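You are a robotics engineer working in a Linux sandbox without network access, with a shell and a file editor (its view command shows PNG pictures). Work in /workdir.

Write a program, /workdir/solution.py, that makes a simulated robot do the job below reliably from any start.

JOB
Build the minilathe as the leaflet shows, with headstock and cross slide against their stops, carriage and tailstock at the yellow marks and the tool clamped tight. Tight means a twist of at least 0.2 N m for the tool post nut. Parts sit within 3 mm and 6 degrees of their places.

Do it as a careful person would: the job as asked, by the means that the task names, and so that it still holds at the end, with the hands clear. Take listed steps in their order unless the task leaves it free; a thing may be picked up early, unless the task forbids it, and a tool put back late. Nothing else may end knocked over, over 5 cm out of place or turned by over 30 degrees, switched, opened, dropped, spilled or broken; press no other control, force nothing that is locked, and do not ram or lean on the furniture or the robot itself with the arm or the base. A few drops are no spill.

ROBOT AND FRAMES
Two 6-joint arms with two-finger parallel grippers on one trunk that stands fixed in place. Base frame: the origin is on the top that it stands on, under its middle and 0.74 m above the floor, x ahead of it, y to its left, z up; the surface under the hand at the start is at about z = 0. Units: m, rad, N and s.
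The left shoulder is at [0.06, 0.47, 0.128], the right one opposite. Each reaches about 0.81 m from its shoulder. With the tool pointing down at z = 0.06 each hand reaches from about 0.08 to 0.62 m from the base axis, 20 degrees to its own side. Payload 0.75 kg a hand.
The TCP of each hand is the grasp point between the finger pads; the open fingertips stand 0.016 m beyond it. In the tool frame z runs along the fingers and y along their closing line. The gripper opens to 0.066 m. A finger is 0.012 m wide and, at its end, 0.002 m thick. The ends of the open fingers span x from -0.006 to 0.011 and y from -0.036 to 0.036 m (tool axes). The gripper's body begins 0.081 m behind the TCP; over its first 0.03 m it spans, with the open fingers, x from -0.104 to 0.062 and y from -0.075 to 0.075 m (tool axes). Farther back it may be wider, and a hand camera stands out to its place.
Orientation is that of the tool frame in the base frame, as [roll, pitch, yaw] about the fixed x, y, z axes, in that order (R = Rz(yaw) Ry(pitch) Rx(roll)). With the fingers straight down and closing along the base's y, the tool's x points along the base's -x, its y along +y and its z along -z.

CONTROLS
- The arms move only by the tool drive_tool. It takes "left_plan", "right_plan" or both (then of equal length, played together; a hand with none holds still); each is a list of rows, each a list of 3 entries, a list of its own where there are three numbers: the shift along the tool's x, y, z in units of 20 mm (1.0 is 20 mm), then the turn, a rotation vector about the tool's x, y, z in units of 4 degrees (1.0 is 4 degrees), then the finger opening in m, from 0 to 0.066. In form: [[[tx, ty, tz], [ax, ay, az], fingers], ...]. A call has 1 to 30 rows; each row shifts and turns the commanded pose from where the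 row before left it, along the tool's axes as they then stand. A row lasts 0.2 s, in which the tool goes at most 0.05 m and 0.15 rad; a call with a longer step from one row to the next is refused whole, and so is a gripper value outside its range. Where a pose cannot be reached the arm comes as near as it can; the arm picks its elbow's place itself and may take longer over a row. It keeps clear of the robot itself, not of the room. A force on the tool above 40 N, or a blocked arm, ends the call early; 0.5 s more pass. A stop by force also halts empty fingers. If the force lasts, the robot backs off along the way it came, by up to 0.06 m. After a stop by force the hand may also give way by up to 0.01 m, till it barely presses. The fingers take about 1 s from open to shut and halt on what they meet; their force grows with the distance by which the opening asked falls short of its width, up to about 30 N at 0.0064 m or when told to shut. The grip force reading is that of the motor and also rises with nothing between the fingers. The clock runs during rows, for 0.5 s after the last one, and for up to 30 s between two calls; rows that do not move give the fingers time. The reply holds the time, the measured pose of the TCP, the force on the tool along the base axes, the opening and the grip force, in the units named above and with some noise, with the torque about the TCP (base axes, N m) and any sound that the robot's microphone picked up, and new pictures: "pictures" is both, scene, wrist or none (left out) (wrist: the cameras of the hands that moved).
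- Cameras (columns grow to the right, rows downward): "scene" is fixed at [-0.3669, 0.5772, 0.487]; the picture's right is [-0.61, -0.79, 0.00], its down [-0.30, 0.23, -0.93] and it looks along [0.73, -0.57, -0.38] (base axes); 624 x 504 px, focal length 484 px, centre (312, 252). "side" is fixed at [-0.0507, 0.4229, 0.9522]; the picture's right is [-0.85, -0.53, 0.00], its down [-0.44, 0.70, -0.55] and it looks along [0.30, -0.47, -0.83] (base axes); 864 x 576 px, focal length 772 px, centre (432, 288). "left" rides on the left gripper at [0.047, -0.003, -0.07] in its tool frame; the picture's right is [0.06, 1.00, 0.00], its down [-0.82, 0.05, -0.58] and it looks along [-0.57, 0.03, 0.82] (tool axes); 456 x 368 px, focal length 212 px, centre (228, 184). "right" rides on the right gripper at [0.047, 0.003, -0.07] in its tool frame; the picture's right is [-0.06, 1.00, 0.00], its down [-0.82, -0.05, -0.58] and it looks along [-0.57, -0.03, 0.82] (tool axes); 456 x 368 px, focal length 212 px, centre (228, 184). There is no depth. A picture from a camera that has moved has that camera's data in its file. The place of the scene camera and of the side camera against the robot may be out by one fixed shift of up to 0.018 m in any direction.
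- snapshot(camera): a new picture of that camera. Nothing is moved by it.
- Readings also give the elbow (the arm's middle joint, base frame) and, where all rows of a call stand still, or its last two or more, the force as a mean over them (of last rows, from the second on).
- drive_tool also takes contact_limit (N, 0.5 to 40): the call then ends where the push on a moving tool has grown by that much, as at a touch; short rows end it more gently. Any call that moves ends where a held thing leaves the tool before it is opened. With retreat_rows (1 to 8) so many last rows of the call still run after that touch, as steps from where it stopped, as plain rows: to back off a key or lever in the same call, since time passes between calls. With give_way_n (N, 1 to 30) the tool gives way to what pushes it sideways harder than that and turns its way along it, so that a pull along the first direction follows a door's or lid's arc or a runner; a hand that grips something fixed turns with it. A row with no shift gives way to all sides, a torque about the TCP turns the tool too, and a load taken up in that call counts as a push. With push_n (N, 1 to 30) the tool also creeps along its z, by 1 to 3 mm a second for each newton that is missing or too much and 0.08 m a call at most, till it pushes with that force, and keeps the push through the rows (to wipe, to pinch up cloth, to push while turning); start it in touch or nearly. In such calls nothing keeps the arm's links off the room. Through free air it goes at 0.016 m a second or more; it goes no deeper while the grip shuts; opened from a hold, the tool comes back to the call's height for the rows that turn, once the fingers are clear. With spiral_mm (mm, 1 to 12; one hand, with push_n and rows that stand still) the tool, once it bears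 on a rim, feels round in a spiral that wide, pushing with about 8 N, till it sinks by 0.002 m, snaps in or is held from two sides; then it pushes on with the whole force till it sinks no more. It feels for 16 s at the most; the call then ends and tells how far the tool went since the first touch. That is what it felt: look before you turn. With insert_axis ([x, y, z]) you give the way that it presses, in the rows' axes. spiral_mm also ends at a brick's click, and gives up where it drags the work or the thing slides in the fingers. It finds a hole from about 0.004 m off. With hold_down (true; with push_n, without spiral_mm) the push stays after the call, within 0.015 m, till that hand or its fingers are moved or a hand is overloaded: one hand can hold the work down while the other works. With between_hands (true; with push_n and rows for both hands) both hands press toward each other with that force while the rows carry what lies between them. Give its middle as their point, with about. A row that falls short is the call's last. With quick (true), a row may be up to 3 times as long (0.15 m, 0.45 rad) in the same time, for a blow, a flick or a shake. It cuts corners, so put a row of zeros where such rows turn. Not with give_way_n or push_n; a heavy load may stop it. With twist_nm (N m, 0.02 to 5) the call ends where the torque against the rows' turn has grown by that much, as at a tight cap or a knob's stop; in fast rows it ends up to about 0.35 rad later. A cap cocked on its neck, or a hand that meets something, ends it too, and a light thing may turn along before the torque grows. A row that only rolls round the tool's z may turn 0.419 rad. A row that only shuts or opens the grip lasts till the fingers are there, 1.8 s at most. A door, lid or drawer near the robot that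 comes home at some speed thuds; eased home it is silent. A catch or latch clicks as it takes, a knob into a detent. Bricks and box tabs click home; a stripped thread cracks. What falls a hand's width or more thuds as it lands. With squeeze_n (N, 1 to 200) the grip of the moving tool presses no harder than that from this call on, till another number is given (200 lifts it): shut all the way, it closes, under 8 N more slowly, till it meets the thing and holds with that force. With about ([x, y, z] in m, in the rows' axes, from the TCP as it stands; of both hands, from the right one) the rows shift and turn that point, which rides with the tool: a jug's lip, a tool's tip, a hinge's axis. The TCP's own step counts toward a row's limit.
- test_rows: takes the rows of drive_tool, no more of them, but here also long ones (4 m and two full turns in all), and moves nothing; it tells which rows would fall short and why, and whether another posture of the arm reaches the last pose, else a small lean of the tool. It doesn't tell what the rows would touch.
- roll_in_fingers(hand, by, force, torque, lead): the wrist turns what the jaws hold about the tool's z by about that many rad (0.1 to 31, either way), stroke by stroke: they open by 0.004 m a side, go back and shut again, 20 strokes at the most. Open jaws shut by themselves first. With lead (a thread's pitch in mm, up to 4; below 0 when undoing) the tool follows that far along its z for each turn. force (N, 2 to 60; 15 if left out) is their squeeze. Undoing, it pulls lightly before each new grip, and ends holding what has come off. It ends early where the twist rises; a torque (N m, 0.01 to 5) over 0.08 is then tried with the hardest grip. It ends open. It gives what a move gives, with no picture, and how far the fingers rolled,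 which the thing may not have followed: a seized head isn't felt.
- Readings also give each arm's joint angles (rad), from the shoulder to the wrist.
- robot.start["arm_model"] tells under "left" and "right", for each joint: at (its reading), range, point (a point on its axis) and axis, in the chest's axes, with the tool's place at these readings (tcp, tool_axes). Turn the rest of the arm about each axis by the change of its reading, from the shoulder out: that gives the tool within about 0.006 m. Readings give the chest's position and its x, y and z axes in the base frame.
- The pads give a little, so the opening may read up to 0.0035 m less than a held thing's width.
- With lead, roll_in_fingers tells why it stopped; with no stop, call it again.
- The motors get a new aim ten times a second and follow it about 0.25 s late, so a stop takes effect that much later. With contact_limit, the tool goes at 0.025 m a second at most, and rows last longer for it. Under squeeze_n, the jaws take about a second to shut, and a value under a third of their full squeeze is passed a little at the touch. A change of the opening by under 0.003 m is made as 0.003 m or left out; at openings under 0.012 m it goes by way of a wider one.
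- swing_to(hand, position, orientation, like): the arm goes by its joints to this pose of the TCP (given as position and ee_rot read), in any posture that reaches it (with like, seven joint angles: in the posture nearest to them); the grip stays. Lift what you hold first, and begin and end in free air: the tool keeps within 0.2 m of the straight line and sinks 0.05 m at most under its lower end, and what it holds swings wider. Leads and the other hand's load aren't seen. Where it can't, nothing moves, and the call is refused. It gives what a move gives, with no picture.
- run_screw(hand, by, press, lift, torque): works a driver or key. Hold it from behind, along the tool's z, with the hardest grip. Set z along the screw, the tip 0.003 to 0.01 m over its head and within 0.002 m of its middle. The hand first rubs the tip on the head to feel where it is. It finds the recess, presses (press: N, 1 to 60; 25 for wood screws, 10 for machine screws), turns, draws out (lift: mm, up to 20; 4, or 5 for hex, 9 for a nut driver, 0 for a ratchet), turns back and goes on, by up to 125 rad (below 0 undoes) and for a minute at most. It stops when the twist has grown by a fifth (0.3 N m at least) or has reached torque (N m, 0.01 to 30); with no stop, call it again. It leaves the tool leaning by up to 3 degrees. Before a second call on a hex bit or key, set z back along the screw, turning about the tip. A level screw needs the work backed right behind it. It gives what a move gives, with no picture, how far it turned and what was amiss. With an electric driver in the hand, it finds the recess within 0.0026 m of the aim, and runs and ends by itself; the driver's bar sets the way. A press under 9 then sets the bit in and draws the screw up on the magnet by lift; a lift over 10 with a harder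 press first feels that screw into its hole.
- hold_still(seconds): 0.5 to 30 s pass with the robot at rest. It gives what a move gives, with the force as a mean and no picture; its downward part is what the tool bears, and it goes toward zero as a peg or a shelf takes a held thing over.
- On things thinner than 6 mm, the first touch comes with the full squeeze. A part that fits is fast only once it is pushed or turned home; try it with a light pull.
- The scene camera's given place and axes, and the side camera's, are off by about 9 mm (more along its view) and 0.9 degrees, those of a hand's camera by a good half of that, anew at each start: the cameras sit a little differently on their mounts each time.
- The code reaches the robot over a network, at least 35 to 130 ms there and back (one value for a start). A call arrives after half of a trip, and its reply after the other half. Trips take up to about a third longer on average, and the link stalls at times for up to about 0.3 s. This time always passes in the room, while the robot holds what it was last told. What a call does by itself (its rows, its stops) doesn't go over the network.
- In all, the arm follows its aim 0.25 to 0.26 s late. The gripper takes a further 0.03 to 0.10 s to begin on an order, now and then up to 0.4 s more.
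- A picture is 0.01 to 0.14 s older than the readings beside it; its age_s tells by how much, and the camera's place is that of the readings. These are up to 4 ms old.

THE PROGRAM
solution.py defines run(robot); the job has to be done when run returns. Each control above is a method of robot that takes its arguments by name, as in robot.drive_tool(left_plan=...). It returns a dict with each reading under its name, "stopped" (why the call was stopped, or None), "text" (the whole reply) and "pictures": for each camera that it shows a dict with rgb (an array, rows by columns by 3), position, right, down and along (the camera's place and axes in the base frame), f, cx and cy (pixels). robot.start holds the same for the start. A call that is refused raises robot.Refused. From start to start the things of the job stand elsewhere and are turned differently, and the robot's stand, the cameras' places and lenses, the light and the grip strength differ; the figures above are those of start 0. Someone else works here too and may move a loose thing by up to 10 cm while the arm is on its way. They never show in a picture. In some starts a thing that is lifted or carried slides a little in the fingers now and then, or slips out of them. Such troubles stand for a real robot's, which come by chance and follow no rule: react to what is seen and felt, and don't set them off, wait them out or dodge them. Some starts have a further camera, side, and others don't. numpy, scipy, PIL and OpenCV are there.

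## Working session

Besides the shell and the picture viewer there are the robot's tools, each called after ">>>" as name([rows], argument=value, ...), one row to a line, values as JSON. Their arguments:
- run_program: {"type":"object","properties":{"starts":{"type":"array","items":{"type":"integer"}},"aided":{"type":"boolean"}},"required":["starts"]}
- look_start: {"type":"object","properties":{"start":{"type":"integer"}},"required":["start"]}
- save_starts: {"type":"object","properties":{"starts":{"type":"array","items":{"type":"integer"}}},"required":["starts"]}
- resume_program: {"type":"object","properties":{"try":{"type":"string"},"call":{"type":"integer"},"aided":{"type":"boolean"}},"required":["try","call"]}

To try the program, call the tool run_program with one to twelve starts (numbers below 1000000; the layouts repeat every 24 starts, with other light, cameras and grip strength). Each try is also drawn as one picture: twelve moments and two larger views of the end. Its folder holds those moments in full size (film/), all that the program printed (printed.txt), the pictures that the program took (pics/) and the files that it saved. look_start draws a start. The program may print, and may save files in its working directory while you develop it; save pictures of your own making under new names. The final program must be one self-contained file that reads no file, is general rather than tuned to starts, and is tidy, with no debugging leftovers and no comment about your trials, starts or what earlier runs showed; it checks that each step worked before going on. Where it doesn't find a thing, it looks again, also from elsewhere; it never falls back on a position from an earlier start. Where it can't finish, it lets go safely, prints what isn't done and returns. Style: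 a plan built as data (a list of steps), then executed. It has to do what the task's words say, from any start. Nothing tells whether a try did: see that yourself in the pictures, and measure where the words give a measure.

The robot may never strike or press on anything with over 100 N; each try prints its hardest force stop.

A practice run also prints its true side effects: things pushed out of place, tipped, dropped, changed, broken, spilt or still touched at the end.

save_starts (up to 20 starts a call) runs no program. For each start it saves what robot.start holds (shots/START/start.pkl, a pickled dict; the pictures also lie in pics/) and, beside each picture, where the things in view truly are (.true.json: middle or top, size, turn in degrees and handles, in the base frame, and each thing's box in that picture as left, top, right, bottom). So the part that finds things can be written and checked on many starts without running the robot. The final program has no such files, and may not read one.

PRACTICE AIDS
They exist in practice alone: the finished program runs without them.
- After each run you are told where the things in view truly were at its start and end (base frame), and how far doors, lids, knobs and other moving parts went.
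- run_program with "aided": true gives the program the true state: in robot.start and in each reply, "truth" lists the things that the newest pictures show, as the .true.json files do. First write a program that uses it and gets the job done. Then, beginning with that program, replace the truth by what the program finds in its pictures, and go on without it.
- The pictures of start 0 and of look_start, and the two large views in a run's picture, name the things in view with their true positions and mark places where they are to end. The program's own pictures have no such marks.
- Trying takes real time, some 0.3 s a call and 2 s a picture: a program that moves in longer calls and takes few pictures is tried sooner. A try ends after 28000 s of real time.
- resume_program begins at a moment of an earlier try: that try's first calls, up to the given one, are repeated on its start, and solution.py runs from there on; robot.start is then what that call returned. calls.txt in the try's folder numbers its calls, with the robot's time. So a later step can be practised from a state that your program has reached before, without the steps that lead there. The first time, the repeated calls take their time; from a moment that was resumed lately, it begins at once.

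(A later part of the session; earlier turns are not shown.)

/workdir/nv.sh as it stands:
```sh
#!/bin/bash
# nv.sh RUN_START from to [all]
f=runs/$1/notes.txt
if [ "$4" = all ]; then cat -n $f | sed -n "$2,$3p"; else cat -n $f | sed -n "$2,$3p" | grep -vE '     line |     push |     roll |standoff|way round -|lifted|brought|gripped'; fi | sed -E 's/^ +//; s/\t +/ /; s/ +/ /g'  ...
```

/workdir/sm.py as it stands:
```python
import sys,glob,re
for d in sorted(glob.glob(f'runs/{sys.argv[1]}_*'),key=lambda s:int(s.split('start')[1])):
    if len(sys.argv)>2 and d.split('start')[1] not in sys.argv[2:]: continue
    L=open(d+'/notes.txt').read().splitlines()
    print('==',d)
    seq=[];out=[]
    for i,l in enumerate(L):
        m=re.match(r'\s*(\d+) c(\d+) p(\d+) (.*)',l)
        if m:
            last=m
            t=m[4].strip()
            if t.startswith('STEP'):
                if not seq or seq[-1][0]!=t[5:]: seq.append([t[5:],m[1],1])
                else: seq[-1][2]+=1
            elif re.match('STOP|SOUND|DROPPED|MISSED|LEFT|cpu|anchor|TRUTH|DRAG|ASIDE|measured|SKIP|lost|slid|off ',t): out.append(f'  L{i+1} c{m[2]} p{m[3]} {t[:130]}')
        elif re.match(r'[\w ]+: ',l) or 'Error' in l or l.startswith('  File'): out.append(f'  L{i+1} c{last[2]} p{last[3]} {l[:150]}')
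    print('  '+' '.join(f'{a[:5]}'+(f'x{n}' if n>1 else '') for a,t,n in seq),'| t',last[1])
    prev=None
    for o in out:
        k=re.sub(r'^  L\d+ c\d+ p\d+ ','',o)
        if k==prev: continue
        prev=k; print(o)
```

```bash
cd /workdir && python3 sm.py 033 | grep -v '  File' | cut -c1-220
```

```text
== runs/033_start1008
  headsx2 gear chuck motor guard carri slidex2 post tool ring nutx11 tails centr stop wheelx4 tails carri tails wheel carri tails wheelx2 | t 1693
  L352 c572 p367 wheel: the wheel doesn't go in
  L407 c639 p421 measured ring [150. 160.  90. -15. -10. -38. -67. -92. -84. -77.]
  L433 c677 p450 LEFT []
  L435 c677 p450 TRUTH no truth
  L436 c677 p450 cpu 392 rss 267 real 3931
== runs/033_start1009
  headsx2 gear chuck motor guard carri slidex2 postx2 tool ring nutx11 tails centr tails centr stopx2 wheelx4 carri centr wheel tails wheelx2 | t 1826
  L386 c620 p404 wheel: the wheel isn't where it was
  L387 c622 p405 MISSED [('wheel', inf)]
  L394 c633 p416 wheel: the wheel isn't where it was
  L395 c635 p417 MISSED [('wheel', inf)]
  L446 c715 p474 LEFT []
  L448 c715 p474 TRUTH no truth
  L449 c715 p474 cpu 416 rss 276 real 3686
== runs/033_start1010
  headsx2 gear chuck motor guard carri slidex3 post tool ring nutx11 tailsx2 centr stop wheelx2 carri wheelx2 | t 1774
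  L146 c276 p211 off 0 [-1.89 -0.16 -5.78  0.16 -0.12 -0.11]
  L147 c276 p211 slide: the fingers don't get round the slide
  L151 c283 p215 off 6 [-2.99 -0.36  4.68  0.2  -0.82  0.01]
  L152 c283 p215 slide: the fingers don't get round the slide
  L197 c348 p261 slid tool 0.56/110
  L277 c498 p320 STOP None e; short by 0.0 m and 0.052 rad) right joints allow a turn about the tool's z of: [0.873, -5.061] chest position: [-0.0,
  L278 c498 p320 nut: the right arm stopped short
  L384 c652 p423 LEFT []
  L386 c652 p423 TRUTH no truth
  L387 c652 p423 cpu 345 rss 291 real 3633
== runs/033_start1011
  headsx2 gear chuck gear chuck motor guard carrix4 slide post tool ring nutx11 tails centrx2 stopx3 wheelx2 tails wheelx3 | t 2174
  L145 c275 p207 STOP stopped in row 8 (right hand): the held thing left the tool; the commanded pose is now the measured one sition: [0.0001, 0.00
  L146 c275 p207 carriage: the right arm stopped short
  L147 c276 p207 DROPPED carriage [ 340.49 -458.41   96.66]
  L148 c276 p207 MISSED [('carriage', inf)]
  L393 c664 p450 STOP stopped in row 3 (right hand): the force on the tool passed its limit at 40 N (the readings are from after the stop); the com
  L394 c664 p450 stop: the right arm stopped short
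  L399 c669 p452 slid stop 0.26/103
  L438 c719 p487 lost tailstock 0.29/135
  L439 c719 p487 wheel: the tailstock isn't where it was
  L443 c730 p494 MISSED [('tailstock', inf)]
  L444 c735 p497 measured tailstock [-153. -118. -114. -121. -102.  -62.  -47.  351.  352.  -62.  -93. -111. -136. -139. -147. -159. -173. -182. -1
  L476 c784 p533 LEFT []
  L478 c784 p533 TRUTH no truth
  L479 c784 p533 cpu 475 rss 344 real 4306
== runs/033_start1014
  headsx2 gearx2 chuck motor guardx2 carrix5 slide post tool ring nutx13 tails centr tails stopx8 wheelx3 tails wheel chuckx7 centr tails wheelx2 | t 2250
  L187 c323 p231 off 0 [ 0.22 -2.32 -4.57  0.69  0.17 -0.01]
  L188 c323 p231 carriage: the fingers don't get round the carriage
  L376 c634 p403 stop: the stop doesn't get before its opening
  L399 c671 p430 STOP stopped in row 5 (right hand): the force on the tool passed its limit at 40 N (the readings are from after the stop); the com
  L400 c671 p430 stop: the right arm stopped short
  L407 c679 p434 STOP stopped in row 5 (right hand): the force on the tool passed its limit at 40 N (the readings are from after the stop); the com
  L408 c679 p434 stop: the right arm stopped short
  L421 c707 p449 stop: the stop doesn't get before its opening
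  L461 c761 p488 lost tailstock 0.31/88
  L462 c761 p488 wheel: the tailstock isn't where it was
  L466 c772 p495 MISSED [('tailstock', inf)]
  L467 c778 p498 measured tailstock [-132. -252. -243. -210. -164. -202. -182. -149. -116.  243.  371.  201. -129. -178. -184. -202. -200. -211. -2
  L500 c831 p536 last look: the chuck isn't where it was
  L501 c831 p536 MISSED [('chuck', inf)]
  L508 c850 p550 off 0 [ 1.13  0.21 -4.61 -0.36 -0.76 -0.38]
  L509 c850 p550 chuck: the fingers don't get round the chuck
  L511 c851 p551 chuck: the chuck can't be reached
  L522 c851 p551 SKIP chuck
  L543 c881 p569 last look: 'NoneType' object has no attribute 'T'
  L557 c881 p569 AttributeError: 'NoneType' object has no attribute 'T'
  L559 c881 p569 LEFT ['chuck']
  L561 c881 p569 TRUTH no truth
  L562 c881 p569 cpu 541 rss 323 real 4700
== runs/033_start1016
  headsx2 gearx2 chuck motor guard carri slidex2 post tool ring nutx12 tails centr stop wheelx5 | t 1612
  L123 c204 p152 slid guard 0.56/279
  L240 c374 p269 STOP stopped in row 7 (right hand): the held thing left the tool; the commanded pose is now the measured one ition: [0.0001, -0.00
  L241 c374 p269 nut: the right arm stopped short
  L242 c375 p269 DROPPED nut [ 294.32 -310.34  100.07]
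  L243 c375 p269 MISSED [('nut', inf)]
  L366 c592 p378 wheel: the wheel can't be reached
  L396 c629 p406 slid wheel 0.52/61
  L408 c646 p419 LEFT []
  L410 c646 p419 TRUTH no truth
  L411 c646 p419 cpu 402 rss 321 real 3475
== runs/033_start1017
  headsx2 gear chuck motorx2 guard carri slidex2 post tool ring nutx13 tailsx7 stopx2 wheelx3 | t 1335
  L286 c493 p311 tailstock: the tailstock can't be reached
  L299 c493 p311 SKIP tailstock
  L345 c561 p359 last look: Step(part='centre', onto='tailstock', seat=array([[ 0. ,  0. , -1. ,  7. ],
  L356 c561 p359 KeyError: Step(part='centre', onto='tailstock', seat=array([[ 0. ,  0. , -1. ,  7. ],
  L361 c563 p359 LEFT ['tailstock', 'centre', 'wheel']
  L363 c563 p359 TRUTH no truth
  L364 c563 p359 cpu 291 rss 344 real 2971
== runs/033_start1020
  headsx2 gear chuckx2 motor guard carri slidex2 post tool ring nutx10 tails centr stopx3 wheelx5 | t 1608
  L320 c520 p340 off 20 [-2.73 -2.16 -4.94  0.02  0.08 -0.77]
  L321 c520 p340 stop: the fingers don't get round the stop
  L356 c574 p376 STOP stopped in row 5 (left hand): the held thing left the tool; the commanded pose is now the measured one st position: [-0.0, -0
  L357 c574 p376 wheel: the left arm stopped short
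  L358 c575 p376 DROPPED wheel [224.39 155.   124.13]
  L359 c575 p376 MISSED [('wheel', inf)]
  L406 c651 p430 LEFT []
  L408 c651 p430 TRUTH no truth
  L409 c651 p430 cpu 344 rss 351 real 3307
== runs/033_start1024
  headsx2 gear chuck motorx3 guardx2 carrix2 slide postx4 toolx2 ring nutx12 tails centr tails stop wheelx5 | t 1917
  L87 c165 p119 STOP stopped in row 5 (left hand): the held thing left the tool; the commanded pose is now the measured one sition: [-0.0001, -0.0
  L88 c165 p119 motor: the left arm stopped short
  L89 c166 p119 DROPPED motor [447.05  67.29 136.61]
  L90 c166 p119 MISSED [('motor', inf)]
  L195 c339 p241 off 6 [-3.92  3.78  3.33 -0.11 -0.25 -0.07]
  L197 c340 p241 post: the fingers don't get round the post
  L202 c350 p247 STOP stopped in row 3 (left hand): the held thing left the tool; the commanded pose is now the measured one sition: [-0.0001, -0.0
  L203 c350 p247 post: the left arm stopped short
  L204 c351 p247 DROPPED post [492.39  22.11  18.32]
  L205 c351 p247 MISSED [('post', inf)]
  L473 c778 p523 LEFT []
  L475 c778 p523 TRUTH no truth
  L476 c778 p523 cpu 432 rss 324 real 3947
== runs/033_start1026
  headsx3 gearx2 chuck motor guardx2 carrix2 slide post tool ring nutx12 tailsx2 centrx3 tails stopx2 wheelx5 | t 2128
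  L22 c67 p55 ASIDE tool
  L131 c234 p172 lost guard 0.18/266
  L132 c234 p172 guard: the guard isn't where it was
  L135 c244 p177 lost guard 0.29/382
  L136 c244 p177 guard: the guard isn't where it was
  L137 c244 p177 MISSED [('guard', inf)]
  L358 c609 p385 STOP stopped in row 30 (right hand): the held thing left the tool; the commanded pose is now the measured one -0.0, -0.0, 0.1279] 
  L359 c609 p385 centre: the right arm stopped short
  L360 c610 p385 DROPPED centre [ 364.82 -139.51  216.33]
  L361 c610 p385 MISSED [('centre', inf)]
  L391 c648 p418 centre: the centre doesn't go in
  L496 c824 p532 LEFT []
  L498 c824 p532 TRUTH no truth
  L499 c824 p532 cpu 502 rss 262 real 4521
== runs/033_start1027
  headsx2 gear chuck motor guard carri slide post tool ring nutx11 tails centr tails centr tails stop wheelx5 tails wheelx2 | t 1889
  L51 c106 p82 MISSED [('post', np.float64(134.0))]
  L98 c177 p137 slid motor 0.58/430
  L163 c263 p204 slid slide 0.32/180
  L396 c649 p433 STOP stopped in row 4 (right hand): the held thing left the tool; the commanded pose is now the measured one position: [-0.0001, 0
  L397 c649 p433 wheel: the right arm stopped short
  L398 c650 p433 DROPPED wheel [ 216.56 -411.51   58.7 ]
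  L399 c650 p433 MISSED [('wheel', inf)]
  L443 c735 p489 LEFT []
  L445 c735 p489 TRUTH no truth
  L446 c735 p489 cpu 451 rss 271 real 4009
== runs/033_start1029
  headsx2 gear chuck motorx4 guard carri slide post tool ring nutx10 tailsx3 centr stopx2 wheelx3 carri wheelx2 | t 1785
  L47 c105 p80 MISSED [('post', np.float64(444.0))]
  L95 c178 p136 off 20 [-1.54 -0.78 -8.72 -0.12  0.23 -0.23]
  L96 c178 p136 motor: the left arm can't reach
  L424 c696 p461 LEFT []
  L426 c696 p461 TRUTH no truth
  L427 c696 p461 cpu 367 rss 274 real 3797
```

```bash
cd /workdir && for s in 1008 1009 1010 1011 1014 1016 1017 1020 1024 1026 1027 1029; do echo == $s; tail -5 runs/033_start$s/notes.txt | cut -c1-300; done
```

```text
== 1008
  1667 c676 p450 STEP wheel
  1693 c677 p450 LEFT []
  1693 c677 p450 heads 0.2/0.3/0.4 gear 0.5/0.0/0.0 chuck 1.3/0.4/0.4 motor 0.6/0.1/0.4 guard -0.0/0.5/0.3 carri -0.8/0.6/1.0 slide 0.1/0.5/0.2 post 0.4/0.2/0.4 tool 0.5/0.9/0.6 ring -0.9/0.5/0.6 nut 0.4/0.3/0.1 tails -1.3/0.3/0.4 centr 0.4/0.1/0.3 stop 0.2/0.1/0.3 wheel 1.0/0.4/0.9 wheel 0.6/0.4/0.
  1693 c677 p450 TRUTH no truth
  1693 c677 p450 cpu 392 rss 267 real 3931
== 1009
  1800 c714 p474 STEP wheel
  1826 c715 p474 LEFT []
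  1826 c715 p474 heads 0.2/0.5/0.7 gear 0.3/0.0/0.0 chuck 0.7/0.5/0.3 motor 0.5/0.3/0.3 guard -0.2/0.4/0.2 carri 0.8/0.7/1.8 slide 0.3/0.3/0.2 post 0.5/0.2/0.3 tool 0.6/0.9/0.3 ring -0.3/0.1/0.2 nut 0.2/0.1/0.3 tails 1.0/0.1/0.3 centr 0.0/0.4/1.5 stop -0.2/0.2/0.7 wheel 0.8/0.3/0.7 wheel 0.6/0.2/0.2
  1826 c715 p474 TRUTH no truth
  1826 c715 p474 cpu 416 rss 276 real 3686
== 1010
  1756 c651 p423 STEP wheel
  1774 c652 p423 LEFT []
  1774 c652 p423 heads 0.3/0.2/0.2 gear 0.2/0.0/0.0 chuck 0.5/0.3/0.2 motor 0.4/0.0/1.1 guard -0.1/0.8/0.2 carri 0.5/0.7/1.7 slide 0.4/0.4/0.7 post 0.3/0.3/1.1 tool -0.0/0.3/0.3 ring -0.1/0.3/0.1 nut 0.1/0.2/0.2 tails -0.0/0.1/0.4 centr 0.9/0.1/0.3 stop 0.2/0.4/0.5 wheel 0.7/0.3/0.9 wheel 0.8/0.2/0.
  1774 c652 p423 TRUTH no truth
  1774 c652 p423 cpu 345 rss 291 real 3633
== 1011
  2148 c783 p533 STEP wheel
  2174 c784 p533 LEFT []
  2174 c784 p533 heads 0.2/0.2/0.2 gear 1.5/0.0/0.0 chuck 0.5/0.4/0.5 motor 0.6/0.2/0.5 guard -0.2/0.5/0.0 carri 1.0/0.7/1.3 slide 0.5/0.5/0.7 post 0.3/0.1/0.2 tool 0.0/0.3/0.3 ring -0.5/0.5/0.2 nut 0.4/0.2/0.2 tails 0.4/0.1/0.4 centr 0.7/0.0/0.3 stop 0.0/0.5/0.6 wheel 0.9/0.4/0.8 wheel 0.8/0.2/0.2
  2174 c784 p533 TRUTH no truth
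  2174 c784 p533 cpu 475 rss 344 real 4306
== 1014
  2250 c881 p569 STEP wheel
  2250 c881 p569 LEFT ['chuck']
  2250 c881 p569 heads 0.4/0.0/0.0 gear 0.4/0.0/0.0 motor 0.3/0.5/0.2 guard 0.2/0.6/0.2 carri 0.0/0.3/0.9 slide 0.3/0.9/0.3 post 0.2/0.2/0.6 tool 0.2/0.5/1.2 ring -0.3/0.5/0.1 nut 0.2/0.3/0.4 tails -0.2/0.2/0.2 centr 1.1/0.1/0.3 stop -0.0/0.2/0.7 wheel 0.6/0.4/0.6 wheel 1.5/0.5/0.4
  2250 c881 p569 TRUTH no truth
  2250 c881 p569 cpu 541 rss 323 real 4700
== 1016
  1592 c645 p419 STEP wheel
  1612 c646 p419 LEFT []
  1612 c646 p419 heads 0.4/0.5/0.6 gear 0.6/0.0/0.0 chuck 0.7/0.5/0.2 motor 0.3/0.2/0.5 guard -0.6/0.3/0.4 carri 0.1/0.6/1.2 slide 0.4/0.4/0.3 post 0.3/0.3/0.5 tool 0.1/0.6/0.4 ring -0.3/0.1/0.2 nut 0.4/0.2/0.3 tails -0.5/0.5/1.2 centr -0.8/0.1/0.2 stop 0.3/0.4/0.7 wheel 0.5/0.2/0.4 wheel 1.3/0.3/0.
  1612 c646 p419 TRUTH no truth
  1612 c646 p419 cpu 402 rss 321 real 3475
== 1017
  1323 c561 p359 STEP wheel
  1335 c563 p359 LEFT ['tailstock', 'centre', 'wheel']
  1335 c563 p359 heads 0.4/0.5/0.5 gear 0.2/0.1/0.4 chuck 0.6/0.3/0.3 motor 0.2/0.3/0.2 guard 0.0/0.5/0.4 carri 0.1/0.7/1.5 slide 0.2/0.3/0.9 post -0.3/0.1/1.6 tool 0.3/0.4/1.0 ring 0.4/0.4/2.1 nut 0.1/0.4/0.3 stop 0.2/0.1/0.4 wheel 0.7/0.1/0.1
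  1335 c563 p359 TRUTH no truth
  1335 c563 p359 cpu 291 rss 344 real 2971
== 1020
  1582 c650 p430 STEP wheel
  1608 c651 p430 LEFT []
  1608 c651 p430 heads 0.0/0.1/0.3 gear 0.3/0.0/0.0 chuck 0.6/0.4/0.3 motor 0.5/0.3/0.2 guard -0.2/0.4/0.1 carri 0.2/0.3/1.3 slide 0.3/0.5/0.8 post 0.3/0.1/0.5 tool -0.2/0.4/0.3 ring -0.2/0.0/0.5 nut 0.1/0.1/0.3 tails 0.1/0.5/1.5 centr -0.1/0.1/0.4 stop 0.0/0.2/0.4 wheel 0.3/0.2/0.2 wheel 0.7/0.1/0.
  1608 c651 p430 TRUTH no truth
  1608 c651 p430 cpu 344 rss 351 real 3307
== 1024
  1895 c777 p523 STEP wheel
  1917 c778 p523 LEFT []
  1917 c778 p523 heads -0.6/0.5/0.3 gear -0.3/0.1/0.0 chuck 0.6/0.3/0.6 motor 0.3/0.1/0.5 guard 0.6/0.4/0.6 carri -0.5/0.5/1.2 slide -0.1/0.9/0.6 post -0.0/0.2/0.7 tool -0.6/0.8/1.0 ring 0.1/0.1/0.1 nut 0.1/0.3/0.2 tails 0.2/0.1/0.1 centr 0.1/0.1/0.3 stop -0.2/0.1/0.5 wheel 0.4/0.3/0.3 wheel 0.8/0.3
  1917 c778 p523 TRUTH no truth
  1917 c778 p523 cpu 432 rss 324 real 3947
== 1026
  2096 c823 p532 STEP wheel
  2128 c824 p532 LEFT []
  2128 c824 p532 heads 0.2/0.2/0.3 gear 0.6/0.0/0.0 chuck 0.6/0.3/0.1 motor 0.5/0.1/0.3 guard -0.0/0.4/0.1 carri -0.8/0.4/0.2 slide 0.2/0.3/0.3 post 0.5/0.1/1.0 tool -0.2/0.1/0.4 ring -0.3/0.2/0.4 nut 0.1/0.2/0.4 tails -0.0/0.2/0.2 centr 1.2/0.1/0.3 stop 0.2/0.1/0.5 wheel 0.9/0.3/0.2 wheel 0.7/0.2/0
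  2128 c824 p532 TRUTH no truth
  2128 c824 p532 cpu 502 rss 262 real 4521
== 1027
  1865 c734 p489 STEP wheel
  1889 c735 p489 LEFT []
  1889 c735 p489 heads 0.1/0.4/0.3 gear 0.4/0.0/0.0 chuck 0.6/0.3/0.6 motor 0.4/0.2/0.2 guard -0.0/0.3/0.4 carri -0.4/0.2/0.4 slide 0.2/0.7/0.3 post 0.4/0.4/0.8 tool -0.1/0.6/0.3 ring -0.3/0.2/0.4 nut 0.2/0.2/0.3 tails 0.3/0.2/0.6 centr 0.9/0.1/0.6 stop 0.1/0.2/0.3 wheel 0.9/0.4/0.4 wheel 0.5/0.1/0.
  1889 c735 p489 TRUTH no truth
  1889 c735 p489 cpu 451 rss 271 real 4009
== 1029
  1764 c695 p461 STEP wheel
  1785 c696 p461 LEFT []
  1785 c696 p461 heads 0.6/0.2/0.4 gear 0.5/0.0/0.0 chuck 0.7/0.2/0.4 motor 0.4/0.1/0.1 guard -0.3/0.5/0.5 carri -0.5/0.2/0.7 slide 0.1/0.3/0.3 post 0.4/0.2/0.2 tool -0.0/0.3/0.4 ring -0.2/0.5/0.3 nut 0.1/0.1/0.3 tails 0.4/0.1/0.6 centr 1.3/0.1/0.3 stop -0.1/0.2/0.3 wheel 0.8/0.2/0.8 wheel 0.5/0.2/0
  1785 c696 p461 TRUTH no truth
  1785 c696 p461 cpu 367 rss 274 real 3797
```

```bash
cd /workdir && W=170 ./nv.sh 033_start1014 362 562 all | cut -c1-190
```

```text
362 1493 c613 p389 plan tailstock right cost 1.3 mark 0 w 46 tilt 15 15
363 1494 c614 p390 push 3.9 -> 1.4 [-0.5 0.15 0.67] 0.3 0 bias [-0.2 0.06 0.51] onto [-0.11 0.08 -0. ] 0.89/221 0.93/145
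364 1496 c615 p391 push 1.4 -> 0.6 [-0.45 0.13 0.64] 0.2 0 bias [-0.3 0.09 0.56] onto [-0.08 0.14 0. ] 0.88/224 0.93/151
365 1503 c620 p393 released 1.9 [-0.09 0.03 0.29] 0.2 0.88/217 home [0. 0. 0.]
366 1503 c620 p393 STEP stop
367 1503 c620 p393 plan stop right cost 14.2 drop 0 w 46 tilt 15 15
368 1513 c622 p394 standoff right [ 2. -1.42 0.18 0.02 0.56 -1.32] 0.97/77
369 1520 c627 p398 gripped [-0.21 -0.7 0.2 0.19 -0.3 0.16] 0.63/96 width 45.1 45.6
370 1523 c629 p399 lifted [-0.34 0.01 -1.62 0.11 -0.08 0.43] 0.92/77 trim [ 0. 0.02 0.09 -0.02 -0.17 -0.03]
371 1523 c629 p399 plan stop right cost 10.9 drop 0 w 45 tilt 15 15
372 1532 c631 p400 brought [ 21.68 -13.16 4.33 -0.26 -0.15 -1.75] 0.91/69 slip [ 0.21 -0.09 -0.27 0.28 0.22 0.25]
373 1533 c632 p401 top [ 21.68 -12.65 4.27 -0.11 -0.08 -1.94] 0.90/69 0.88/165
374 1535 c633 p402 top [ 22.65 -11. 3.85 0.29 -0.44 -2.24] 0.92/70 0.86/181
375 1537 c634 p403 top [ 22.65 -10.92 3.83 0.23 -0.46 -2.52] 0.90/70 0.85/178
376	stop: the stop doesn't get before its opening
377 1543 c638 p406 STEP stop
378 1543 c638 p406 plan stop right cost 14.6 rest 0 w 45 tilt 15 15
379 1558 c640 p407 brought [ 2.69 1.7 -2.02 0.02 0.32 0.27] 0.94/78 slip [-0.03 0.06 0.12 -0.09 -0.01 -0.03]
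380 1564 c645 p412 down [-0.15 1.4 -0.81 0.33 0.15 0.12]
381 1569 c649 p413 lies [-0.23 0.11 -0.97 -1.67 0.22 0.16] 0.97/77
382 1569 c649 p413 STEP stop
383 1569 c649 p413 plan stop right cost 7.2 drop 0 w 46 tilt 17 15
384 1576 c651 p414 standoff right [-1.5 3.61 -0.89 -1.96 0.18 -0.24] 0.93/108
385 1583 c656 p418 gripped [ 0.75 -0.19 0.83 -0.13 -0.04 -0.27] 0.96/121 width 45.1 45.6
386 1585 c658 p419 lifted [-0.66 -0.5 -0.94 -0.07 0.11 0.14] 0.97/97 trim [ 0.01 -0.01 0.1 -0.07 -0.1 0.02]
387 1585 c658 p419 plan stop right cost 6.6 drop 0 w 45 tilt 15 15
388 1592 c659 p420 brought [ 48.47 -31.01 5.62 -1.03 0.09 -2.51] 0.84/87 slip [-0.07 0.11 -0.35 -0.34 -0.39 -0.08]
389 1595 c660 p421 top [ 25.77 -14.1 2.45 -0.62 -0.44 -2.78] 0.84/80 0.84/256
390 1597 c661 p422 top [ 26.28 -13.5 2.26 -0.18 -0.43 -3.01] 0.83/80 0.85/253
391 1599 c662 p423 top [ 26.39 -13.27 2.32 -0.05 -0.32 -3.18] 0.82/80 0.85/247
392	stop: the stop doesn't get before its opening
393 1607 c666 p426 STEP stop
394 1607 c666 p426 plan stop right cost 13.0 drop 0 w 45 tilt 14 15
395 1611 c667 p427 brought [ 28.22 -11.21 -0.21 0.67 -0.58 -3.52] 0.84/79 slip [-0.03 -0.02 -0.08 0.06 -0.09 -0.03]
396 1613 c668 p428 top [ 28.05 -11.65 -0.21 0.16 -0.37 -3.85] 0.84/79 0.84/237
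397 1615 c669 p429 top [ 27.73 -12.2 0.36 0.4 -0.68 -4.36] 0.80/81 0.85/245
398 1618 c670 p430 top [ 27.59 -11.77 -0.01 0.06 -0.36 -3.53] 0.84/80 0.86/237
399 1620 c671 p430 STOP stopped in row 5 (right hand): the force on the tool passed its limit at 40 N (the readings are from after the stop); the commanded pose is now th
400	stop: the right arm stopped short
401 1620 c672 p430 STEP stop
402 1620 c672 p430 plan stop right cost 16.5 drop 0 w 45 tilt 13 15
403 1630 c675 p431 brought [ 27.37 -11.98 0.36 -0.15 -0.46 -3.88] 0.83/80 slip [-0. 0.03 0. -0.09 -0.05 -0.01]
404 1632 c676 p432 top [ 27.56 -12.07 0.58 0.22 -0.6 -4.25] 0.82/80 0.85/241
405 1634 c677 p433 top [ 27.47 -11.92 0.45 0.19 -0.4 -3.94] 0.83/79 0.84/246
406 1636 c678 p434 top [ 27.33 -12.11 0.39 -0.03 -0.18 -4.01] 0.82/80 0.85/248
407 1638 c679 p434 STOP stopped in row 5 (right hand): the force on the tool passed its limit at 40 N (the readings are from after the stop); the commanded pose is now th
408	stop: the right arm stopped short
409 1639 c680 p434 STEP stop
410 1639 c680 p434 plan stop right cost 16.5 rest 0 w 45 tilt 13 15
411 1671 c686 p435 brought [-18.91 8.18 -6.74 -0.01 1.7 1.55] 0.97/95 slip [ 0.15 0.13 0.4 -0.2 0.33 0.07]
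412 1676 c690 p439 down [-8.72 3.71 0.83 -0.03 0.55 0.79]
413 1681 c694 p440 lies [-13.16 5.53 0.14 -0.1 -0.43 1.8 ] 0.82/111
414 1681 c694 p440 STEP stop
415 1681 c694 p440 plan stop left cost 8.1 drop 0 w 46 tilt 45 45
416 1695 c697 p441 standoff left [-2.91 -0.19 2.46 -0.19 -0.35 -0.84] 0.99/115
417 1706 c704 p447 gripped [-2.45 -0.47 -1.46 -0.13 -0.33 0.17] 0.97/150 width 45.1 45.6
418 1709 c706 p448 lifted [ 1. -0.79 1.21 -0.44 0.58 0.14] 0.97/117 trim [ 0. 0.06 -0.12 0.21 -0.03 -0.29]
419 1709 c706 p448 plan stop left cost 5.4 drop 0 w 45 tilt 45 45
420 1711 c707 p449 brought [-1.45 -1.25 1.49 -0.03 0.18 0.08] 0.97/99 slip [-0.01 -0.11 -0.08 0.34 -0.07 -0.02]
421	stop: the stop doesn't get before its opening
422 1717 c711 p452 STEP stop
423 1717 c711 p452 plan stop left cost 9.3 drop 0 w 45 tilt 45 45
424 1719 c712 p453 brought [ 0.98 0.64 -2.79 0.56 -0.02 0.19] 0.98/98 slip [-0. -0. 0.01 0.01 -0. 0. ]
425 1720 c713 p454 line 15.8 [-0.59 0.52 -0. ] 0.3 0.98/97 0.92/184
426 1722 c714 p455 line 5.0 [-0.54 -0.11 -0. ] 0.3 0.97/95 0.92/254
427 1724 c715 p456 line 0.8 [-0.93 0.65 -0. ] 0.3 0.98/95 0.93/235
428 1725 c716 p457 line 1.8 [0.32 0.91 0. ] 0.3 0.98/95 0.93/223
429 1726 c717 p458 line 1.2 [-0.08 1.04 0. ] 0.3 0.98/95 0.92/231
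430 1728 c718 p459 push 2.7 -> 11.1 [-0.15 -0.01 -0. ] 0.1 0 bias [0. 0. 0.] onto [-0.11 -0.19 -0. ] 0.97/95 0.95/235
431 1729 c719 p460 push 1.5 -> 10.0 [-0.24 0.39 0. ] 0.2 0 bias [0. 0. 0.] onto [-0.21 -0.2 -0. ] 0.97/95 0.93/211
432 1730 c720 p461 push 1.5 -> 8.8 [-0.14 0.25 0. ] 0.2 0 bias [-0.06 0.1 0. ] onto [-0.22 -0.2 -0. ] 0.97/95 0.94/204
433 1732 c721 p462 push 6.8 -> 2.1 [-0.21 0.42 0. ] 0.1 0 bias [-0.12 0.23 0. ] onto [-0.32 -0.28 -0. ] 0.95/94 0.96/180
434 1733 c722 p463 push 2.9 -> 1.0 [-0.15 0.45 0. ] 0.2 0 bias [-0.13 0.32 0. ] onto [-0.35 -0.24 -0. ] 0.94/94 0.95/177
435 1735 c723 p464 push 1.8 -> 0.9 [-0.11 0.39 0. ] 0.2 1 bias [-0.12 0.35 0. ] onto [-0.42 -0.17 -0. ] 0.94/94 0.95/179
436 1740 c727 p465 released 0.6 [0.13 0.04 0. ] 0.1 0.98/91 home [0. 0. 0.]
437 1740 c727 p465 STEP wheel
438 1740 c727 p465 plan wheel right cost 6.5 shaft 0 w 35 tilt 29 0
439 1752 c730 p466 standoff right [-3.04 0.45 0.11 1.45 0.26 -0.38] 0.81/75
440 1758 c734 p469 gripped [ 0.11 -0.45 -0.19 0.19 0.14 0.25] 0.80/107 width 34.0 35
441 1760 c736 p470 lifted [ 0.13 0.2 -0.93 1.84 -0.51 -0.41] 0.78/79 trim [ 0. -0.07 0.08 -0.01 -0.12 0. ]
442 1760 c736 p470 plan wheel right cost 3.2 shaft 0 w 34 tilt 28 15
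443 1766 c737 p471 brought [-0.67 -0.94 -0.9 -0.23 0.01 0.69] 0.80/81 slip [ 0.04 0.05 0.24 -0.25 0.23 -0.05]
444 1767 c738 p472 line 5.2 [-0.03 -0.27 11.51] 0.3 0.79/82 0.77/68
445 1769 c739 p473 line 4.4 [-0.01 -0.02 0.11] 0.6 0.77/81 0.79/76
446 1770 c740 p474 line 2.2 [ 0.02 0.06 -0.79] 0.2 0.80/73 0.79/87
447 1771 c741 p475 line 2.1 [-0.01 -0.05 0.67] 0.2 0.78/76 0.84/88
448 1772 c742 p476 push 3.6 -> 13.7 [0.02 0.04 0.55] 0.4 0 bias [0. 0. 0.] onto [-0.17 -0.19 -0.02] 0.79/71 0.88/81
449 1774 c743 p477 push 1.5 -> 12.8 [-0.05 -0.17 0.17] 0.2 0 bias [-0.02 -0.07 0.07] onto [-0.31 -0.14 0.03] 0.79/71 0.85/78
450 1775 c744 p478 push 5.1 -> 8.8 [0.03 0.11 0.01] 0.2 0 bias [0. 0. 0.05] onto [-0.34 0.09 -0. ] 0.83/65 0.86/80
451 1776 c745 p479 push 9.6 -> 0.6 [-0. -0.03 0.44] 0.5 0 bias [-0. -0.01 0.2 ] onto [-0.53 0.14 -0.06] 0.88/44 0.80/56
452 1778 c746 p480 push 1.4 -> 0.5 [0.02 0.06 0.35] 0.4 1 bias [0.01 0.02 0.26] onto [-0.54 0.29 -0.1 ] 0.86/45 0.79/56
453 1783 c750 p481 released 0.4 [-0.02 -0.07 -0.04] 0.5 0.76/54 home [-0.11 -0.37 -0. ]
454 1783 c750 p481 STEP wheel
455 1783 c750 p481 plan wheel left cost 8.7 shaft 0 w 35 tilt 23 15
456 1795 c753 p482 standoff left [-1.23 -0.12 3.23 0.02 0.22 -1.41] 0.90/67
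457 1802 c758 p486 gripped [ 0.45 -0.99 0.57 -0.2 0.08 0.01] 0.91/94 width 35.0 35
458 1804 c760 p487 lifted [ 0.89 -0.1 -0.38 0.46 -0.41 -0.76] 0.91/74 trim [ 0. 0.04 0.01 0.09 -0.07 0.17]
459 1804 c760 p487 plan wheel left cost 3.8 shaft 0 w 35 tilt 22 15
460 1812 c761 p488 brought [ 0.62 -1.24 -0.04 0.19 -0.22 0.32] 0.94/80 slip [-0.01 -0.06 0.04 0.09 -0.08 0.1 ]
461 1812 c761 p488 lost tailstock 0.31/88
462	wheel: the tailstock isn't where it was
463 1822 c763 p489 brought [-0.16 -0.57 -1.51 -0.2 -0.07 0.1 ] 0.83/73 slip [ 0.02 0.08 -0.06 -0.2 0.1 -0.12]
464 1828 c768 p494 down [ 0.17 -0.26 -0.44 0.02 -0.2 -0.06]
465 1833 c772 p495 lies [-0.48 -1.89 -0.34 0.01 -0.36 0.13] 0.91/68
466 1833 c772 p495 MISSED [('tailstock', inf)]
467 1858 c778 p498 measured tailstock [-132. -252. -243. -210. -164. -202. -182. -149. -116. 243. 371. 201. -129. -178. -184. -202. -200. -211. -207. -200. -209. -215. -2
468 1858 c778 p501 STEP wheel
469 1858 c778 p501 plan wheel left cost 6.6 shaft 0 w 35 tilt 21 15
470 1879 c782 p502 standoff left [-1.65 -0.56 2.14 0.47 0.91 -0.06] 0.88/49
471 1886 c787 p506 gripped [ 0.41 -0.06 -0.83 -0.01 0.17 -0.19] 0.87/91 width 34.7 35
472 1888 c789 p507 lifted [ 0.92 0.08 -0.21 0.26 -0.14 -0.61] 0.94/78 trim [ 0. 0.07 0.01 0.12 -0.06 0.04]
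473 1888 c789 p507 plan wheel left cost 4.1 shaft 0 w 35 tilt 21 15
474 1906 c792 p508 brought [-4.12 -1.78 3.8 0.04 0.14 0.08] 0.92/80 slip [-0.05 0.17 0.09 -0.11 -0.1 0. ]
475 1908 c793 p509 top [-1.75 -1. 0.92 -0.07 0.02 0.21] 0.91/79 0.97/184
476 1909 c794 p510 line 4.4 [-1.66 0.5 12.59] 0.2 0.92/78 0.94/188
477 1911 c795 p511 line 4.7 [-1.19 0.38 0.6 ] 0.2 0.92/76 0.93/187
478 1912 c796 p512 line 2.6 [ 0.46 -0.14 -0.65] 0.1 0.90/81 0.95/192
479 1914 c797 p513 line 1.4 [ 0.01 -0. 0.03] 0.2 0.91/80 0.94/193
480 1915 c798 p514 push 2.9 -> 13.7 [ 0.59 -0.19 0.13] 0.3 0 bias [0. 0. 0.] onto [ 0. -0.09 -0.03] 0.95/67 0.94/191
481 1916 c799 p515 push 1.5 -> 13.7 [ 0.59 -0.19 0.21] 0.0 1 bias [0. 0. 0.] onto [-0. -0.19 -0.05] 0.95/67 0.95/190
482 1919 c800 p516 push 2.5 -> 13.3 [ 0.89 -0.29 1.17] 0.2 2 bias [-0.21 0.07 -0.15] onto [-0.38 -1.09 -0.05] 0.95/69 0.96/190
483 1921 c801 p517 push 2.5 -> 12.5 [-0.19 0.05 1.51] 0.1 0 bias [-0.21 0.07 -0.15] onto [-0.39 -1.15 -0.08] 0.93/73 0.96/189
484 1923 c802 p518 push 1.5 -> 10.9 [-0.04 0.01 1.81] 0.1 0 bias [-0.14 0.04 0.63] onto [-0.38 -1.15 -0.1 ] 0.89/76 0.96/189
485 1924 c803 p519 push 8.1 -> 3.7 [-0.22 0.06 1.46] 0.4 0 bias [-0.17 0.05 0.96] onto [-0.32 -1.19 -0.13] 0.87/74 0.99/156
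486 1925 c804 p520 push 3.7 -> 0.3 [-0.2 0.06 1.41] 0.4 0 bias [-0.18 0.05 1.14] onto [-0.35 -1.04 -0.13] 0.86/52 1.00/143
487 1930 c808 p521 released 1.6 [-0.05 0.02 0.14] 0.2 0.93/69 home [0.91 3.14 0. ]
488 1930 c808 p521 STEP tailstock
489 1947 c811 p523 inspected 2 tails -3.3/0.5/1.6 
490 -> tails -3.4/0.4/1.0 []
491 1947 c811 p523 plan tailstock right cost 2.6 mark 0 w 45 tilt 15 15
492 1955 c813 p524 standoff right [ 1.95 -0.27 -0.2 0.22 -0.27 0.07] 0.88/249
493 1966 c817 p527 gripped [-0.1 -0.27 0.67 0.19 -0.08 0.19] 0.86/239 width 45.9 45.4
494 1966 c817 p527 plan tailstock right cost 1.3 mark 0 w 46 tilt 15 15
495 1968 c818 p528 push -3.7 -> -0.6 [ 0.1 -0.03 0.87] 0.6 0 bias [ 0.04 -0.01 0.59] onto [0. 0.01 0. ] 0.84/215 0.91/146
496 1976 c823 p530 released -0.4 [-0.04 0.01 0.65] 0.3 0.87/210 home [0. 0. 0.]
497 1976 c823 p530 STEP wheel
498 2012 c831 p536 inspected 6 heads 0.8/0.7/0.5 gear 1.2/0.6/0.2 chuck 0.3/0.1/0.5 motor 0.2/0.2/0.3 guard 0.1/0.9/0.4 carri 0.2/0.7/1.2 slide 0.2/0.8/1.2 post 0.0/0.3/1
499 -> heads 0.2/0.2/0.2 gear 1.2/0.0/0.0 chuck 0.3/0.0/0.0 motor 0.4/0.3/0.3 guard 0.2/0.3/0.3 carri -0.1/0.2/0.7 slide 0.3/1.0/0.5 post 0.3/0.3/0.6 tool 0.0/0.3/0.4 rin
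500	last look: the chuck isn't where it was
501 2012 c831 p536 MISSED [('chuck', inf)]
502 2076 c839 p543 rough [[('chuck', 938, 0.89)]]
503 2112 c845 p546 way round chuck 3 -162.9
504 2112 c845 p546 close chuck [ 217.66 -211.13 58.91] 3 [('chuck', 746, 0.87)]
505 2112 c845 p546 STEP chuck
506 2112 c845 p546 plan chuck right cost 24.6 rest 0 w 47 tilt 27 60
507 2136 c847 p547 standoff right [-0.44 -1.58 1.61 0.91 -0.77 0.04] 0.96/112
508 2141 c850 p550 off 0 [ 1.13 0.21 -4.61 -0.36 -0.76 -0.38]
509	chuck: the fingers don't get round the chuck
510 2144 c851 p551 STEP chuck
511	chuck: the chuck can't be reached
512 2144 c851 p551 STEP chuck
513	chuck: the chuck can't be reached
514 2144 c851 p551 STEP chuck
515	chuck: the chuck can't be reached
516 2144 c851 p551 STEP chuck
517	chuck: the chuck can't be reached
518 2144 c851 p551 STEP chuck
519	chuck: the chuck can't be reached
520 2144 c851 p551 STEP chuck
521	chuck: the chuck can't be reached
522 2144 c851 p551 SKIP chuck
523 2144 c851 p551 STEP centre
524 2185 c854 p553 inspected 2 centr 1.8/0.3/0.2 
525 -> centr 2.2/0.1/0.4 []
526 2185 c854 p553 plan centre right cost 13.9 shaft 0 w 16 tilt 33 33
527 2202 c856 p554 standoff right [-0.96 0.51 -0.65 -0.03 -0.18 0.2 ] 0.77/27
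528 2208 c860 p557 gripped [ 0.24 -0.15 0.19 0.07 -0.15 -0.23] 0.74/38 width 14.6 15.8
529 2208 c860 p557 plan centre right cost 7.1 shaft 0 w 15 tilt 32 33
530 2210 c861 p558 push 3.2 -> 2.0 [ 0.23 -0.07 0.33] 0.4 0 bias [ 0.09 -0.03 0.13] onto [ 0.39 1.29 -0.01] 0.61/15 0.77/126
531 2211 c862 p559 push 2.0 -> 2.0 [ 0.08 -0.02 0.44] 0.1 1 bias [ 0.09 -0.02 0.26] onto [ 1.03 3.59 -0.02] 0.65/16 0.76/127
532 2216 c866 p560 released 1.4 [ 0.02 -0. 0.05] 0.3 0.76/28 home [-1.13 -3.92 -0. ]
533 2216 c866 p560 STEP tailstock
534 2227 c869 p562 inspected 2 tails 4.1/0.2/0.2 
535 -> tails 4.2/0.1/0.3 []
536 2227 c869 p562 plan tailstock right cost 2.6 mark 0 w 45 tilt 15 15
537 2236 c871 p563 standoff right [ 0.49 0.13 1.65 0.34 -0.08 0.56] 0.89/244
538 2242 c875 p566 gripped [ 0.01 0.12 0.64 -0.1 -0. 0.15] 0.88/241 width 45.9 45.4
539 2242 c875 p566 plan tailstock right cost 1.3 mark 0 w 46 tilt 15 15
540 2243 c876 p567 push 4.0 -> -0.3 [-0.25 0.07 0.58] 0.2 0 bias [-0.1 0.03 0.47] onto [-0.13 0.02 -0. ] 0.89/217 0.93/145
541 2250 c881 p569 released -0.2 [-0.11 0.03 0.15] 0.2 0.88/214 home [0. 0. 0.]
542 2250 c881 p569 STEP wheel
543	last look: 'NoneType' object has no attribute 'T'
544	Traceback (most recent call last):
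545 File "solution.py", line 2849, in build
546 self.inspect(PLAN, apply(self.named("bed").T, [(x, 0, 80) for x in (-100, 0, 105)]), 110)
547 ~~~~~~~~~~~~^^^^^^^^^^^^^^^^^^^^^^^^^^^^^^^^^^^^^^^^^^^^^^^^^^^^^^^^^^^^^^^^^^^^^^^^^^^^^
548 File "solution.py", line 2624, in inspect
549 self.world.put(part, step.pose_at(part, part.carrier, step.errors(part, part.carrier)[0]), step.play, part.carrier)
550 ~~~~~~~~~~~^^^^^^^^^^^^^^^^^^^^
551 File "solution.py", line 1750, in errors
552 seat, way = self.pose_at(part, onto), onto.T[:3, :3] @ self.way
553 ~~~~~~~~~~~~^^^^^^^^^^^^
554 File "solution.py", line 1744, in pose_at
555 twins = onto.T @ moved(self.seat, -short * self.way) @ symmetries(self.part)
556 ^^^^^^
557	AttributeError: 'NoneType' object has no attribute 'T'
558 2250 c881 p569 STEP wheel
559 2250 c881 p569 LEFT ['chuck']
560 2250 c881 p569 heads 0.4/0.0/0.0 gear 0.4/0.0/0.0 motor 0.3/0.5/0.2 guard 0.2/0.6/0.2 carri 0.0/0.3/0.9 slide 0.3/0.9/0.3 post 0.2/0.2/0.6 tool 0.2/0.5/1.2 ring -0.3/
561 2250 c881 p569 TRUTH no truth
562 2250 c881 p569 cpu 541 rss 323 real 4700
```

```bash
cd /workdir && W=170 ./nv.sh 033_start1017 272 302 all | cut -c1-220; sed -n 343,358p runs/033_start1017/notes.txt | cut -c1-200
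```

```text
272 1138 c470 p303 gripped [ 0.75 0.2 0.22 0. -0.05 0.02] 0.85/73 width 24.6 25.4
273 1138 c470 p303 STEP nut
274 1141 c473 p303 stroke snug -20 [0.29 0.19 0.14] 24.6 24.6
275 1143 c475 p304 short 0.0 hand [-0.59 0.13 0.01] home [1.99 0.69] 0.89/75 0.96/49
276 1145 c476 p304 gripped [ 0.03 -0.15 -0.04 0.36 0.07 -0.01] 0.89/75 width 24.6 25.4
277 1145 c476 p304 STEP nut
278 1150 c481 p304 stroke snug 4 [0.12 0.23 0.32 0.28 0.2 ] 24.6 24.8
279 1152 c483 p305 short -0.1 hand [-0.71 0.74 0. ] home [2.18 0.57] 0.91/74 0.97/55
280 1157 c486 p307 gripped [ 0.46 -0.23 0.1 0.08 -0.17 0.43] 0.91/77 width 24.8 25.4
281 1158 c487 p308 steered [ 1.1 0.87 -0. ]
282 1159 c488 p309 steered [ 0.63 0.88 -0. ]
283 1160 c489 p310 steered [0. 0.72 0. ]
284 1166 c493 p311 released -0.3 [-0.02 -0.11 -0. ] 0.1 0.94/60 home [ 0.05 0.3 -0. ]
285 1166 c493 p311 STEP tailstock
286	tailstock: the tailstock can't be reached
287 1166 c493 p311 STEP tailstock
288	tailstock: the tailstock can't be reached
289 1166 c493 p311 STEP tailstock
290	tailstock: the tailstock can't be reached
291 1166 c493 p311 STEP tailstock
292	tailstock: the tailstock can't be reached
293 1166 c493 p311 STEP tailstock
294	tailstock: the tailstock can't be reached
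295 1166 c493 p311 STEP tailstock
296	tailstock: the tailstock can't be reached
297 1166 c493 p311 STEP tailstock
298	tailstock: the tailstock can't be reached
299 1166 c493 p311 SKIP tailstock
300 1166 c493 p311 STEP stop
301 1166 c493 p311 plan stop right cost 24.2 rest 0 w 14 askew tilt 29 30
302 1197 c495 p312 standoff right [ 0.56 -3.06 1.85 0.86 0.9 1.08] 0.89/80
  1323 c561 p359   released 0.7 [ 0.01  0.11 -0.09] 0.1 0.85/51 home [0.23 0.12 0.  ]
  1323 c561 p359 STEP wheel
last look: Step(part='centre', onto='tailstock', seat=array([[ 0. ,  0. , -1. ,  7. ],
       [ 0. ,  1. ,  0. ,  0. ],
       [ 1. ,  0. ,  0. , 37.7],
       [ 0. ,  0. ,  0. ,  1. ]]), way=array([1., 0., 0.]), depth=28.8, kind='shaft', backed=False, approach=(0, 0, 30), covers=None, handle=False, leeway=9)
Traceback (most recent call last):
  File "solution.py", line 2849, in build
    self.inspect(PLAN, apply(self.named("bed").T, [(x, 0, 80) for x in (-100, 0, 105)]), 110)
    ~~~~~~~~~~~~^^^^^^^^^^^^^^^^^^^^^^^^^^^^^^^^^^^^^^^^^^^^^^^^^^^^^^^^^^^^^^^^^^^^^^^^^^^^^
  File "solution.py", line 2622, in inspect
    parts = [self.parts[step] for step in steps]
             ~~~~~~~~~~^^^^^^
KeyError: Step(part='centre', onto='tailstock', seat=array([[ 0. ,  0. , -1. ,  7. ],
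       [ 0. ,  1. ,  0. ,  0. ],
       [ 1. ,  0. ,  0. , 37.7],
```

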